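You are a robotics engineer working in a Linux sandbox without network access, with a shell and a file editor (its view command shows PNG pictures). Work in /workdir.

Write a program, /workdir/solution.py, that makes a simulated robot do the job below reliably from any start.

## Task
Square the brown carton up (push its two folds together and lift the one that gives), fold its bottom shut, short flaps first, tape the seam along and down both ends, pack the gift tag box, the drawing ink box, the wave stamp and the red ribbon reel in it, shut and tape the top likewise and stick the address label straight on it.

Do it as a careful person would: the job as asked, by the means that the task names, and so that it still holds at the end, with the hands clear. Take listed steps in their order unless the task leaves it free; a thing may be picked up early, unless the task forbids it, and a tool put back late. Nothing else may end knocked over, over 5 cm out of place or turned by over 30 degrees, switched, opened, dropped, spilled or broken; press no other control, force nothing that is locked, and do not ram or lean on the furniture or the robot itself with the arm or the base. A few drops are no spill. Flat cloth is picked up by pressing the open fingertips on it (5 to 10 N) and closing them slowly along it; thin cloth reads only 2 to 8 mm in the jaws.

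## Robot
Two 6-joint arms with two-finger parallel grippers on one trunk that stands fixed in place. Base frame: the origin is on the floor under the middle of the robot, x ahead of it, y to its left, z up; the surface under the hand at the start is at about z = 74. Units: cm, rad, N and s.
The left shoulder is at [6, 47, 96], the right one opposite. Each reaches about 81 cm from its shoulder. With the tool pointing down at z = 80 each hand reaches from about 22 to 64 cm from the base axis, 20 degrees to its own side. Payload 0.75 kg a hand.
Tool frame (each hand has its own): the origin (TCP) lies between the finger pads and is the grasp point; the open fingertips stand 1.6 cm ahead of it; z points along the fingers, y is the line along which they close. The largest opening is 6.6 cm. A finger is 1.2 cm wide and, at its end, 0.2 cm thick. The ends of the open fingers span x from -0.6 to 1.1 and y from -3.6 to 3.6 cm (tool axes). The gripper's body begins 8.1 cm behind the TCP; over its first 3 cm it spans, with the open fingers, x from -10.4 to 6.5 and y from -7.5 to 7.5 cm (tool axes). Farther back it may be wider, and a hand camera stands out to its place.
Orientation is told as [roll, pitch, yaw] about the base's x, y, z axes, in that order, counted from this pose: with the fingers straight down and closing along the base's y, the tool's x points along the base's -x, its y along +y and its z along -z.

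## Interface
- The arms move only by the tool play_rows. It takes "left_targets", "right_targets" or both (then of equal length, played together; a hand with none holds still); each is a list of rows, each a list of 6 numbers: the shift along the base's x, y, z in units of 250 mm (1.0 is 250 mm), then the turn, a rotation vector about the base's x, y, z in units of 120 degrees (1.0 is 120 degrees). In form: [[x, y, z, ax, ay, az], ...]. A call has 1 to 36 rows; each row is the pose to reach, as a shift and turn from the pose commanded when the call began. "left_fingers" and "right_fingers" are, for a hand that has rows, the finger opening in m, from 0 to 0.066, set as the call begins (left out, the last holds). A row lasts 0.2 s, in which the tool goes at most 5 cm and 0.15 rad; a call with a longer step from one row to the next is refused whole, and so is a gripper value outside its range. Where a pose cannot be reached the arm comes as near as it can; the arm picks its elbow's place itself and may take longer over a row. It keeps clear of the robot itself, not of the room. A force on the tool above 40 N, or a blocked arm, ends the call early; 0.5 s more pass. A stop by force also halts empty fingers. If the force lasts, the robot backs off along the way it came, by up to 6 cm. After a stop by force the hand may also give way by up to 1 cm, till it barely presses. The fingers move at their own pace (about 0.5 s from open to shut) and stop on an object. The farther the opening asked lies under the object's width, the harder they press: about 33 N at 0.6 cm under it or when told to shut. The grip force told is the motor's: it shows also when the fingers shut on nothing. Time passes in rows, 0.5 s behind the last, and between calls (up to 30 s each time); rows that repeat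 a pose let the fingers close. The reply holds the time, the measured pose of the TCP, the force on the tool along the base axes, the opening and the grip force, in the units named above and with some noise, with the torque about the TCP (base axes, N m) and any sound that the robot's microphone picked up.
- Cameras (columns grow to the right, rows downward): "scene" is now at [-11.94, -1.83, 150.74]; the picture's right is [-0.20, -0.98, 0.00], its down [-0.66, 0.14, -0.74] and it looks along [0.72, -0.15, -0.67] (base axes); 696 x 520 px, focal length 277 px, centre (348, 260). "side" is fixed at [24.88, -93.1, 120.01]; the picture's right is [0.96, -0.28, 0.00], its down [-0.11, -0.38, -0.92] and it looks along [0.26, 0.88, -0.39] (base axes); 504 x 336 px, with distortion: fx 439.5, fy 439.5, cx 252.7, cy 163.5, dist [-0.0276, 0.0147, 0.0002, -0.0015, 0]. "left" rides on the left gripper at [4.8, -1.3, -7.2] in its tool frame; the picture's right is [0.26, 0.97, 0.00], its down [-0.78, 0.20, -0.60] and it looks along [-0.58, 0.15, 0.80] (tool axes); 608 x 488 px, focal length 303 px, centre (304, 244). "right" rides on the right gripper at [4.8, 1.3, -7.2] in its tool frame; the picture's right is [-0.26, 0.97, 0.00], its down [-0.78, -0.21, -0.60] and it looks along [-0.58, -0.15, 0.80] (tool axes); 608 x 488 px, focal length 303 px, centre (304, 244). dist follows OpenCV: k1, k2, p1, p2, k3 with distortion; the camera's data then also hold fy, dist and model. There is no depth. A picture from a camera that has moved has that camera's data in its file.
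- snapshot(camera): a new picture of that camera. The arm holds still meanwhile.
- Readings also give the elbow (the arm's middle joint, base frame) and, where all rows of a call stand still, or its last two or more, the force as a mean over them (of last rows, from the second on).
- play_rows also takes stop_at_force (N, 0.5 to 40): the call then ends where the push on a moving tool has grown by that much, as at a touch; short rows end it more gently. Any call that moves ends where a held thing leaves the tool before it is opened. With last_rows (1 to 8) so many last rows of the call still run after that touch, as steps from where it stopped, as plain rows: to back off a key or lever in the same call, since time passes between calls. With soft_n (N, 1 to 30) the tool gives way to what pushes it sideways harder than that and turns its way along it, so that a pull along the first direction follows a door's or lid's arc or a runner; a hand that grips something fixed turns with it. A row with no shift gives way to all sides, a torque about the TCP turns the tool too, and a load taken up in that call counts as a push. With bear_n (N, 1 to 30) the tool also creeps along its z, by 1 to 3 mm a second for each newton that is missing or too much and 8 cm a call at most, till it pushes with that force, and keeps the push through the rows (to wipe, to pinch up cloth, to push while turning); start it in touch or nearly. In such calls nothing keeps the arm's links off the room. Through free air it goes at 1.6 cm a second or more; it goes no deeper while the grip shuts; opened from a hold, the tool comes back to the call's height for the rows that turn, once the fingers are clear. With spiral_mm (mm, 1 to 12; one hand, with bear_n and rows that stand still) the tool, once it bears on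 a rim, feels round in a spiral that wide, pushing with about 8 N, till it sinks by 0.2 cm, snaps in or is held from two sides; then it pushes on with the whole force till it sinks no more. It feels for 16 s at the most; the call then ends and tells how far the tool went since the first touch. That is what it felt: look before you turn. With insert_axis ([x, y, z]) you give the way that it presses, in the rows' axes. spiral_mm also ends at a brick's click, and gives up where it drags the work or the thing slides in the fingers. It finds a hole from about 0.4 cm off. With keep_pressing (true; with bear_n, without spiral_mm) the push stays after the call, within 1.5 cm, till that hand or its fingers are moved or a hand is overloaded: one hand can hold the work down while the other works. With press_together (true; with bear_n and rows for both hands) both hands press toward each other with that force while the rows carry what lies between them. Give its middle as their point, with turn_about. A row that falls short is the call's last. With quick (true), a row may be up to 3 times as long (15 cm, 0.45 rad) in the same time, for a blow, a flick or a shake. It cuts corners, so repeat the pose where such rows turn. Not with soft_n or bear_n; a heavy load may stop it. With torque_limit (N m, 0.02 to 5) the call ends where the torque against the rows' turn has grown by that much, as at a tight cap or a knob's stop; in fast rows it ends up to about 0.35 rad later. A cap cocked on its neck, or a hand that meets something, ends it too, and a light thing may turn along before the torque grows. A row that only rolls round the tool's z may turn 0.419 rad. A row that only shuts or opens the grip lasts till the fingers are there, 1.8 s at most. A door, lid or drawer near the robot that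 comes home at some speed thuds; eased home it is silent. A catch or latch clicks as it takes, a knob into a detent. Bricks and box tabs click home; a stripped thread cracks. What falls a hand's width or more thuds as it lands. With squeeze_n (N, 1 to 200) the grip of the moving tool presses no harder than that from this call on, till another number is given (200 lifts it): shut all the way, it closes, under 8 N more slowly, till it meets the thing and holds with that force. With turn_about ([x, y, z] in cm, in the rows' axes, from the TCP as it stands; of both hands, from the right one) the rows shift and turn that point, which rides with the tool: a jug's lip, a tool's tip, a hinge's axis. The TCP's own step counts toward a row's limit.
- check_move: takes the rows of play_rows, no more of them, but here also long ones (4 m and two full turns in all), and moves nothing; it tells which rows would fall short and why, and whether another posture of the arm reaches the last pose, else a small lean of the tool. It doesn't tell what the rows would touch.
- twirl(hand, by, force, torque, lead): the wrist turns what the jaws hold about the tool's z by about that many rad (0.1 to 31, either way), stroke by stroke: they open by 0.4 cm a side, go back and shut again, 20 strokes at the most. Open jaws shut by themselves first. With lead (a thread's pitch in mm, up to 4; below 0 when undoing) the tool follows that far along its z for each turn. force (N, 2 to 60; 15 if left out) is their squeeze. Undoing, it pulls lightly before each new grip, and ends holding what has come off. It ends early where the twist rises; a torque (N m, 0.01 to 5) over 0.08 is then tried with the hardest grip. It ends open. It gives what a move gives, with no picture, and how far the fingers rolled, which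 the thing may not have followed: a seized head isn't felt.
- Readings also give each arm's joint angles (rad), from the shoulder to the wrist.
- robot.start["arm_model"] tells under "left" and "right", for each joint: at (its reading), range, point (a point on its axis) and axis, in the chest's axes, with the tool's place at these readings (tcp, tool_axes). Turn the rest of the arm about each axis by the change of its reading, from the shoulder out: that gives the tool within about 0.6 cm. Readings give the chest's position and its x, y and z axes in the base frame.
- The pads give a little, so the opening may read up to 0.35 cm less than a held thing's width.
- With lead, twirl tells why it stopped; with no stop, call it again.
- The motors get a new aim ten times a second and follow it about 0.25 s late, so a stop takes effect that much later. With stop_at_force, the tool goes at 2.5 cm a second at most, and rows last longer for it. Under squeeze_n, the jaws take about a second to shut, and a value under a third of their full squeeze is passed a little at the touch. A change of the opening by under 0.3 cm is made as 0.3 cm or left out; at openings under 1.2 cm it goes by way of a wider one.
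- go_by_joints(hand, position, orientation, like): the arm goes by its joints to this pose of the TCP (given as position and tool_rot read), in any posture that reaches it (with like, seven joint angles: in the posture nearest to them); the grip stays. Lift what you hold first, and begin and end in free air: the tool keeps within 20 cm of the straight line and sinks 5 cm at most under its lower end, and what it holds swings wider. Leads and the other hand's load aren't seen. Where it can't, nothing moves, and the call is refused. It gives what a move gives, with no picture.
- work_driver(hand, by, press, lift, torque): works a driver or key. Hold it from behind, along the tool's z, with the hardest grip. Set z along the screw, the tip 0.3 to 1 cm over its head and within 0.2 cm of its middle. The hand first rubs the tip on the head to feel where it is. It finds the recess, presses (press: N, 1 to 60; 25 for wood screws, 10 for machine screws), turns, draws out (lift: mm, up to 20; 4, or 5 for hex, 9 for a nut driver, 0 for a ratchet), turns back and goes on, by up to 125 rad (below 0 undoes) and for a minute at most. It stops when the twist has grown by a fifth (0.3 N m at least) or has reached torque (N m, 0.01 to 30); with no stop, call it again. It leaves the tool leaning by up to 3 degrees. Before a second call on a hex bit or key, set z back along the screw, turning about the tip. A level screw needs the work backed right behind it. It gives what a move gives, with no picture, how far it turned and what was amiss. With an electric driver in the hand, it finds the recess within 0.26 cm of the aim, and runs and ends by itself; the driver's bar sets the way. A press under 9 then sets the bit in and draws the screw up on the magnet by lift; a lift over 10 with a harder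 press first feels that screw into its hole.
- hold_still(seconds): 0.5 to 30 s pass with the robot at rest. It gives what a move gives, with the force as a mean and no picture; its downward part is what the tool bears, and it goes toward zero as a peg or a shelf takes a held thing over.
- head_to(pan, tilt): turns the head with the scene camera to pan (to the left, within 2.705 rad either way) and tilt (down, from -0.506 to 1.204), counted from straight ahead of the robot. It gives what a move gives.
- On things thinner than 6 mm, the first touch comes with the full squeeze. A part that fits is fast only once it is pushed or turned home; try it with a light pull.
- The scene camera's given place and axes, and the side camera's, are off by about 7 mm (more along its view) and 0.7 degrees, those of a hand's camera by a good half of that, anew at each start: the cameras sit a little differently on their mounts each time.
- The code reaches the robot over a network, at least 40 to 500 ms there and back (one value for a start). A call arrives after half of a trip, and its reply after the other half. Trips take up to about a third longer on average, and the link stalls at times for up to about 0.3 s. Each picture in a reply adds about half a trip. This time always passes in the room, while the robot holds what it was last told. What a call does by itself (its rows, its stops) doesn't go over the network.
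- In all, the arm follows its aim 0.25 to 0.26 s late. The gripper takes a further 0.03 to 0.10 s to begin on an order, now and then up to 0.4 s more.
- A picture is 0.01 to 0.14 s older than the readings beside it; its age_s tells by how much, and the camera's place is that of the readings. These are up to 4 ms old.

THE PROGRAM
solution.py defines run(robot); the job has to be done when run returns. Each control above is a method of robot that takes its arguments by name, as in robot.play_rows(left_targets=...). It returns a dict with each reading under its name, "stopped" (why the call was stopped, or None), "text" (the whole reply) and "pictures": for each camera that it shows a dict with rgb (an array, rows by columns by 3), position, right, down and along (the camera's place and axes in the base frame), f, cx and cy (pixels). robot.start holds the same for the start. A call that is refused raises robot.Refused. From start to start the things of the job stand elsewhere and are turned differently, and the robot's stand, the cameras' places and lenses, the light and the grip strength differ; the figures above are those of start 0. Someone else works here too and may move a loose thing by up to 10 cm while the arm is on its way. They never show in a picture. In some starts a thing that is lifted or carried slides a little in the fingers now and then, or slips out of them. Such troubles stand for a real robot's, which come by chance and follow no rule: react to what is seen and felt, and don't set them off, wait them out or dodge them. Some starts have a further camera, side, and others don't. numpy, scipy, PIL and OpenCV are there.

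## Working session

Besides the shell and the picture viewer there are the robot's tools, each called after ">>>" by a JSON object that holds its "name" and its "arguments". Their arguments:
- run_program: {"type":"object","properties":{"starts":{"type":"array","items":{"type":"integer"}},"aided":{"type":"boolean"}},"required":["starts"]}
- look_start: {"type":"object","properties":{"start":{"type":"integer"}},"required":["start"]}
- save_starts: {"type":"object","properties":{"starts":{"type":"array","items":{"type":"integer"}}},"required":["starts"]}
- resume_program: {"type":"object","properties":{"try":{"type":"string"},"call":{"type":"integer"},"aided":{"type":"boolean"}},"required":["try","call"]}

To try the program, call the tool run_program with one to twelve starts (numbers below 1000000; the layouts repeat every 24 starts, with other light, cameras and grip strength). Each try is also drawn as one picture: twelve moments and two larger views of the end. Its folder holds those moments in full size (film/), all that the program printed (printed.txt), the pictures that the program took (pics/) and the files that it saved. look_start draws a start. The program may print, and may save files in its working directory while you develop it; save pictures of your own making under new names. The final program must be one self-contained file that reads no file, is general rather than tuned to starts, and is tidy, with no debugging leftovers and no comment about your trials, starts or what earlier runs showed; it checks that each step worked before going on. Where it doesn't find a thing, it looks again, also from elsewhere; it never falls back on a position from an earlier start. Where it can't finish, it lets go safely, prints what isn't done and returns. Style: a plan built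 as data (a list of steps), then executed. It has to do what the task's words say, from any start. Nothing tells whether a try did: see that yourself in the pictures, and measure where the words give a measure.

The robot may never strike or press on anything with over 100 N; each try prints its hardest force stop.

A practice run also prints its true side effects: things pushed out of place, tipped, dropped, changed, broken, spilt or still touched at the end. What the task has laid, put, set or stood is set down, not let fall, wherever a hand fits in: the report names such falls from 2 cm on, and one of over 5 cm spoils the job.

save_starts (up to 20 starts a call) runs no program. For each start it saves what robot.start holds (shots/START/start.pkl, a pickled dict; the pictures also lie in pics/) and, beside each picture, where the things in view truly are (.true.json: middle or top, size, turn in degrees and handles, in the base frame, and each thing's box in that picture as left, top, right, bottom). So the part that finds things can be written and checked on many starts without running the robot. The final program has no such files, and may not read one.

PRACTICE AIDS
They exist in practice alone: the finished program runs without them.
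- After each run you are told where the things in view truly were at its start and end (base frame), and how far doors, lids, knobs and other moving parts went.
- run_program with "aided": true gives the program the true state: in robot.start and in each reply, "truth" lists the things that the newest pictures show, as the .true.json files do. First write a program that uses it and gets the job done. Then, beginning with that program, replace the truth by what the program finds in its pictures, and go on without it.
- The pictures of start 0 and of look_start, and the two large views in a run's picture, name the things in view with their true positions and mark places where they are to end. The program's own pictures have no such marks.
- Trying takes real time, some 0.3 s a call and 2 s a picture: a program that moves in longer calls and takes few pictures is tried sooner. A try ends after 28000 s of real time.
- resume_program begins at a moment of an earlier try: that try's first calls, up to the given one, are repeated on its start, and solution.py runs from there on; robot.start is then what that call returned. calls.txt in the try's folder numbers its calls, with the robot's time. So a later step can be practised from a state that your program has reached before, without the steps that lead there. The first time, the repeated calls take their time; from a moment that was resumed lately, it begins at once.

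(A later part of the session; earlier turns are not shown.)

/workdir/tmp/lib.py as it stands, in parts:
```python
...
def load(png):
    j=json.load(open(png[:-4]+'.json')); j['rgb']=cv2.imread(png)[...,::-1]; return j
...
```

View /workdir/tmp/m.png

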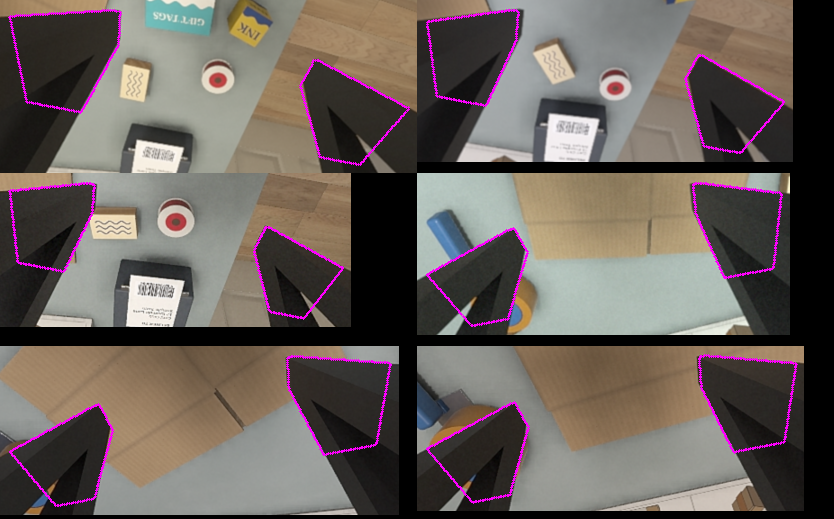

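```bash
cd /workdir; cat runs/*/printed.txt | grep -E "stopped:|^  !" | sed -E 's/[0-9.]+/N/g' | cut -c1-260 | sort | uniq -c | sort -rn | head -20; python3 -c "
import pickle,glob
S=set()
for f in glob.glob('runs/*/states.pkl'):
    for e in pickle.load(open(f,'rb')):
        if e.get('stopped'): S.add(__import__('re').sub(r'[0-9.]+','N',e['stopped']))
for s in S: print(s)
st=pickle.load(open('shots/3/start.pkl','rb')); print(list(st))
"; for n in 043 044 045; do sed -n '/^def run/,$p' runs/${n}_start3/solution.py | head -24; done
```

```text
     22   ! {'stops so far': 'N, the hardest at N N'}
     16   ! {'heard': 'rip'}
     12   ! {'left hand out of reach, approached as far as the arm can': 'row N (row N: joint N at its end (N is at the shoulder); short by N cm and N rad)'}
     11   stopped: stopped in row N (left hand): the force on the tool passed its limit at N N (the readings are from after the stop); the commanded pose is now the measured one
      6   ! {'stops so far': 'N, the hardest at N N', 'stopped in row N (left hand)': 'the force on the tool passed its limit at N N (the readings are from after the stop); the commanded pose is now the measured one'}
      5   ! {'heard': 'rip, rip'}
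      4   ! {'right hand out of reach, approached as far as the arm can': "row N (row N: the arm can't take that pose from this posture; short by N cm and N rad)"}
      4   ! {'left_mean force': [N, -N, N], 'right_mean force': [-N, -N, -N]}
      4   ! {'left_mean force': [-N, N, -N], 'right_mean force': [N, N, -N]}
      3   stopped: stopped in row N (right hand): the held thing left the tool; the commanded pose is now the
      3   stopped: stopped in row N (right hand): the arm was blocked (hand on something outside); the commanded pose is now the measured one
      3   ! {'stops so far': N, 'stopped in row N (right hand)': 'the arm was blocked (hand on something outside); the commanded pose is now the measured one'}
      3   ! {'left_mean force': [N, -N, -N], 'right_mean force': [-N, -N, -N]}
      3   ! {'left hand out of reach, approached as far as the arm can': 'row N (row N: joint N at its end (N is at the shoulder); short by N cm and N rad)', 'stops so far': 'N, the hardest at N N'}
      3   ! {'heard': 'snap'}
      2   stopped: stopped in row N (left hand): the force on the tool passed its limit at N N (the readings
      2   ! {'left_mean force': [N, -N, N], 'right_mean force': [N, N, N]}
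      2   ! {'left_mean force': [N, -N, -N], 'right_mean force': [N, -N, N]}
      2   ! {'left_mean force': [-N, N, -N], 'right_mean force': [N, -N, N]}
      1   stopped: stopped in row N (right hand): the force on the tool passed its limit at N N (the reading
stopped in row N (right hand): the held thing left the tool; the commanded pose is now the measured one
stopped in row N (right hand): the arm was blocked; the commanded pose is now the measured one
stopped in row N (left hand): the arm was blocked (hand on something outside); the commanded pose is now the measured one
stopped in row N (left hand): the force on the tool passed its limit at N N (the readings are from after the stop); the commanded pose is now the measured one
stopped in row N (right hand): the arm was blocked (hand on something outside); the commanded pose is now the measured one
stopped in row N (right hand): the force on the tool passed its limit at N N (the readings are from after the stop); the commanded pose is now the measured one
['stopped', 'text', 't', 'left_position', 'left_tool_rot', 'left_contact_force', 'left_torque', 'left_gripper_width', 'left_grasp_force', 'left_joint angles', 'left_elbow', 'right_position', 'right_tool_rot', 'right_contact_force', 'right_torque', 'right_gripper_width', 'right_grasp_force', 'right_joint angles', 'right_elbow', 'chest position', 'chest axes', 'head pan, tilt', 'pictures', 'arm_model']
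def run(robot):
    g=Rig(robot)
    c,K,th=carton(g,say='start')
    swing(g,c,K,1,(43,-9.5),-29-azof(K[:,0]))
    c,K,th=carton(g)
    pairfold(g,c,-K[:,1],7.175,5.07,lh=25)
    c,K,th=carton(g,say='long')
    g.move(right=(g.des['right'][0]+V(0,-10,10),None))
    R=aim(azof(K[:,0])-28,45); P=c-K[:,0]*4+Z*5.25
    transit(g,left=tip(P+Z*7,R),fingers={'left':6.6}); g.settle('left')
    g.move(left=tip(P,R),v=4,push={'left':-Z*8},hold=2); flaps(g,'held')
    g.jmove(right=(V(40,-58,96),aim(0,20)))
    take_gun(g); g.mem['gun']=True; g.note(); g.snap('right')
    c,K,th=carton(g,say='gun')
    s=-K[:,0]; az=azof(s); far=c-s*10.35+Z*5.25; d=-K[:,1]
    transit(g,zs=82,right=gunat(g,far-s*3-Z*5-d*16,gunframe(az,4)),v=10); hold_gun(g,*inhand(g,'up',('scene','side'))); g.note()
    g.snap('right'); g.snap('side')
def run(robot):
    g=Rig(robot)
    c,K,th=carton(g,say='start')
    pairfold(g,c,-K[:,1],7.175,5.07,lh=25)
    c,K,th=carton(g,say='long')
    g.move(right=(g.des['right'][0]+V(0,-10,10),None))
    R=aim(azof(K[:,0])-28,45); P=c-K[:,0]*4+Z*5.25
    transit(g,left=tip(P+Z*7,R),fingers={'left':6.6}); g.settle('left')
    g.move(left=tip(P,R),v=4,push={'left':-Z*8},hold=2); flaps(g,'held')
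    g.jmove(right=(V(40,-58,96),aim(0,20)))
    take_gun(g); g.mem['gun']=True; g.note(); g.snap('right')
    c,K,th=carton(g,say='gun')
    s=-K[:,0]; az=azof(s); far=c-s*10.35+Z*5.25; d=-K[:,1]
    transit(g,zs=82,right=gunat(g,far-s*3-Z*5-d*16,gunframe(az,4)),v=10); hold_gun(g,*inhand(g,'up',('scene','side'))); g.note()
    g.snap('right'); g.snap('side')
def run(robot):
    g=Rig(robot)
    c,K,th=carton(g,say='start')
    s=-K[:,0]; az=azof(s); far=c-s*10.35+Z*5.25; near=far+s*20.7; d=-K[:,1]
    def go(r,lean,**k): g.move(right=gunat(g,r,gunframe(az,lean)),**k)
    def st(tag,o=None):
        r=roller(g)-(far if o is None else o); print(g.t,tag,'rol',r2([r@s,r@d,r[2]]),'F',r2(g.F['right'],0),'q',r2(g.q['right'][3:],2),[k for k in g.truth if 'tape' in k and 'gun' not in k]); g.snap('side')
    go(far-s*3-Z*5,4,v=8); g.settle('right'); st('before')
    go(far-s*1.2-Z*5,4,v=3,push={'right':Z*5+s*4},hold=3); st('touch')
    go(far-s*1.2-Z*2.5,7,v=3)
    go(far-s*1.2,13,v=3); st('up2')
    go(far-s*.85+Z*.85,17,v=3,push={'right':Z*1+s*3}); go(far+Z*1.2,20,v=3,push={'right':-Z*1+s*1}); st('corner')
    go(far+Z*1.2+s*5,25,v=3); st('top'); carton(g,say='')
    g.move(left=(g.des['left'][0]+Z*3,None),push={'left':0*Z},v=8); flaps(g,'left up')
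    R=aim(azof(-d)+25,55); P=c+Z*5.25+d*5.6
    g.move(left=tip(P+Z*3,R),fingers={'left':0}); g.settle('left'); g.move(left=tip(P,R),push={'left':-Z*10},v=4)
    go(far+Z*1.2+s*12,35,v=4); st('mid',near)
    go(near+Z*1.2,48,v=4); st('edge',near); flaps(g,'')
    go(near+Z*.85+s*.85,50,v=3,push={'right':Z*1-s*2}); go(near+s*1.2,52,v=3,push={'right':Z*4-s*3}); st('corner',near)
    go(near+s*1.2-Z*2.5,55,v=3); st('down1',near)
    go(near+s*1.2-Z*5,55,v=3); st('down2',near); carton(g,say='')
```

```bash
cd /workdir; ls; ls src dev tmp; wc -l src/* dev/*; cat src/a_geometry.py
```

```text
b.sh
dev
pics
runs
shots
solution.py
src
start0
tmp
dev:
base0.py
e1.py
rig0.py

src:
a_geometry.py
c_vision.py
d_things.py

tmp:
camfit.py
lay.py
lib.py
m.png
m2.png
mont.py
ortho.py
summ.py
t.py
t1.py
t2.py
t3.py
t4.py
t5.py
t6.py
t7.py
t8.py
up.py
v.py
  119 src/a_geometry.py
  244 src/c_vision.py
   77 src/d_things.py
   77 dev/base0.py
   30 dev/e1.py
  391 dev/rig0.py
  938 total
"""Square up, fold, tape, pack, shut and label a carton with two arms.

Lengths are in cm and forces in N.  Headings, tilts and flap angles are in degrees, joint angles in rad.
"""
import math
from dataclasses import dataclass, field

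import cv2
import numpy as np
from scipy.optimize import least_squares
from scipy.spatial.transform import Rotation

# ---------------------------------------------------------------- geometry

UP = np.array([0.0, 0.0, 1.0])
NONE = np.zeros(3)
TABLE = 74.0
TOOL_DOWN = np.diag([-1.0, 1.0, -1.0])
TIP = 1.6


class Trouble(Exception):
    """A step did not go as planned."""


def vec(*values):
    return np.array(values, float)


def norm(v):
    return float(np.linalg.norm(v))


def unit(v):
    return v / norm(v)


def sind(degrees):
    return math.sin(math.radians(degrees))


def cosd(degrees):
    return math.cos(math.radians(degrees))


def wrap(degrees, period=360):
    return (degrees + period / 2) % period - period / 2


def level(heading):
    """The level unit vector with this heading."""
    return vec(cosd(heading), sind(heading), 0)


def heading_of(v):
    return math.degrees(math.atan2(v[1], v[0]))


def at_height(point, z):
    return vec(point[0], point[1], z)


def rot_y(a):
    c, s = math.cos(a), math.sin(a)
    return np.array([[c, 0, s], [0, 1.0, 0], [-s, 0, c]])


def rot_z(a):
    c, s = math.cos(a), math.sin(a)
    return np.array([[c, -s, 0], [s, c, 0], [0, 0, 1.0]])


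def yawed(degrees):
    return rot_z(math.radians(degrees))


def exp_rot(v):
    return cv2.Rodrigues(np.asarray(v, float))[0]


def log_rot(matrix):
    return Rotation.from_matrix(matrix).as_rotvec()


def about(axis, degrees):
    return exp_rot(axis * math.radians(degrees))


def aim(heading, tilt, roll=0.0):
    """Tool axes that lean from straight down toward a heading, then roll about the fingers."""
    return yawed(heading) @ rot_y(math.radians(180 - tilt)) @ yawed(roll)


def tip_at(point, axes):
    """The tool pose that puts the fingertips at a point."""
    return point - axes[:, 2] * TIP, axes


def shifted(pose, shift):
    return pose[0] + shift, pose[1]


def gap(a, b):
    """The distance and the angle between two poses."""
    return norm(a[0] - b[0]), math.acos(np.clip((np.sum(a[1] * b[1]) - 1) / 2, -1, 1))


def between(a, b, count):
    """Evenly spaced poses after a, up to b."""
    turn = log_rot(b[1] @ a[1].T)
    return [(a[0] + (b[0] - a[0]) * i / count, exp_rot(turn * i / count) @ a[1]) for i in range(1, count + 1)]


def cuboid(xs, ys, zs):
    return np.array([[x, y, z] for x in xs for y in ys for z in zs], float)


def drum(x, y, radius, zs, sides=20):
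    return np.array([[x + radius * cosd(a), y + radius * sind(a), z] for a in np.arange(sides) * 360 / sides for z in zs])
```

```bash
cd /workdir; cat dev/base0.py
```

```text
import math, time, os, sys, pickle
import numpy as np
import cv2
from scipy.spatial.transform import Rotation as Rot, Slerp

R0 = np.diag([-1.0, 1.0, -1.0])
def V(*a): return np.array(a, float)
def unit(v):
    v = np.asarray(v, float); return v / np.linalg.norm(v)
def rpy2R(r): return Rot.from_euler('xyz', r).as_matrix() @ R0
def R2rpy(R): return Rot.from_matrix(R @ R0).as_euler('xyz')
def rv(v): return Rot.from_rotvec(v).as_matrix()
def logR(R): return Rot.from_matrix(R).as_rotvec()
def frame(z, y=None, x=None):
    z = unit(z)
    if y is not None:
        y = unit(np.asarray(y, float) - z * np.dot(y, z)); x = np.cross(y, z)
    else:
        x = unit(np.asarray(x, float) - z * np.dot(x, z)); y = np.cross(z, x)
    return np.column_stack([x, y, z])
CAM = {'left': (V(4.8,-1.3,-7.2), np.column_stack([unit([0.26,0.97,0]), unit([-0.78,0.2,-0.6]), unit([-0.58,0.15,0.8])])),
       'right': (V(4.8,1.3,-7.2), np.column_stack([unit([-0.26,0.97,0]), unit([-0.78,-0.21,-0.6]), unit([-0.58,-0.15,0.8])]))}
def look_pose(h, eye, target, down):
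    c, C = CAM[h]
    C = Rot.from_matrix(C).as_matrix()
    W = frame(np.asarray(target,float) - eye, y=down)
    R = W @ C.T
    return np.asarray(eye,float) - R @ c, R

def Rz(a):
    c, s = math.cos(a), math.sin(a); return np.array([[c, -s, 0], [s, c, 0], [0, 0, 1.0]])
def Ry(a):
    c, s = math.cos(a), math.sin(a); return np.array([[c, 0, s], [0, 1.0, 0], [-s, 0, c]])
def Rx(a):
    c, s = math.cos(a), math.sin(a); return np.array([[1.0, 0, 0], [0, c, -s], [0, s, c]])
def wrap(a): return (a + math.pi) % (2 * math.pi) - math.pi
SH = {'left': V(6, 47, 96), 'right': V(6, -47, 96)}
SG = {'left': -1.0, 'right': 1.0}
L1, L2, L3, A1 = 30.594, 30.0, 20.0, 0.1974
QLO = V(-3.054, -1.815, 0.035, -3.054, -1.832, -3.054)
QHI = V(3.054, 1.2217, 3.106, 3.054, 2.199, 3.054)
def fk(h, q, full=False):
    s = SG[h]
    B = Rz(s * q[0])
    e = SH[h] + B @ V(math.sin(q[1] + A1), 0, math.cos(q[1] + A1)) * L1
    F = B @ Ry(q[1] + q[2])
    w = e + F[:, 2] * L2
    R = F @ Rz(s * q[3]) @ Ry(q[4]) @ Rz(s * q[5])
    p = w + R[:, 2] * L3
    return (p, R, e, w) if full else (p, R)
def ik_all(h, p, R):
    s = SG[h]
    d = p - R[:, 2] * L3 - SH[h]
    r = math.hypot(d[0], d[1]); D = math.hypot(r, d[2])
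    if D > L1 + L2 - 1e-3 or D < 5: return []
    yaw = math.atan2(d[1], d[0])
    a = math.acos((L1 * L1 + D * D - L2 * L2) / (2 * L1 * D))
    b = math.acos((L2 * L2 + D * D - L1 * L1) / (2 * L2 * D))
    t = math.atan2(r, d[2])
    q2 = t - a - A1; q3 = t + b - q2
    M = (Rz(yaw) @ Ry(q2 + q3)).T @ R
    q5 = math.acos(max(-1, min(1, M[2, 2])))
    q4 = math.atan2(M[1, 2], M[0, 2]); q6 = math.atan2(M[2, 1], -M[2, 0])
    return [V(s * yaw, q2, q3, s * q4, q5, s * q6), V(s * yaw, q2, q3, s * wrap(q4 + math.pi), -q5, s * wrap(q6 + math.pi))]
def margin(q): return float(min((q - QLO).min(), (QHI - q).min()))
def ik(h, p, R, near=None, m=0.02):
    S = [q for q in ik_all(h, p, R) if margin(q) > m]
    if not S: return None
    if near is None: near = V(0.5, 0.3, 1.2, 0, 1.4, 0)
    return min(S, key=lambda q: np.abs(q - near)[3:5].sum())
def q6of(a): return V(*[a[i] for i in (0, 1, 3, 4, 5, 6)])
def q7of(q): return [float(v) for v in (q[0], q[1], 0, q[2], q[3], q[4], q[5])]
def jac(h, q):
    s = SG[h]; p, R, e, w = fk(h, q, True)
    B = Rz(s * q[0]); F = B @ Ry(q[1] + q[2]); G = F @ Rz(s * q[3])
    ax = [(V(0, 0, s), SH[h]), (B[:, 1], SH[h]), (B[:, 1], e), (s * F[:, 2], w), (G[:, 1], w), (s * R[:, 2], w)]
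    return np.array([[*np.cross(a, p - o), *a] for a, o in ax]).T
```

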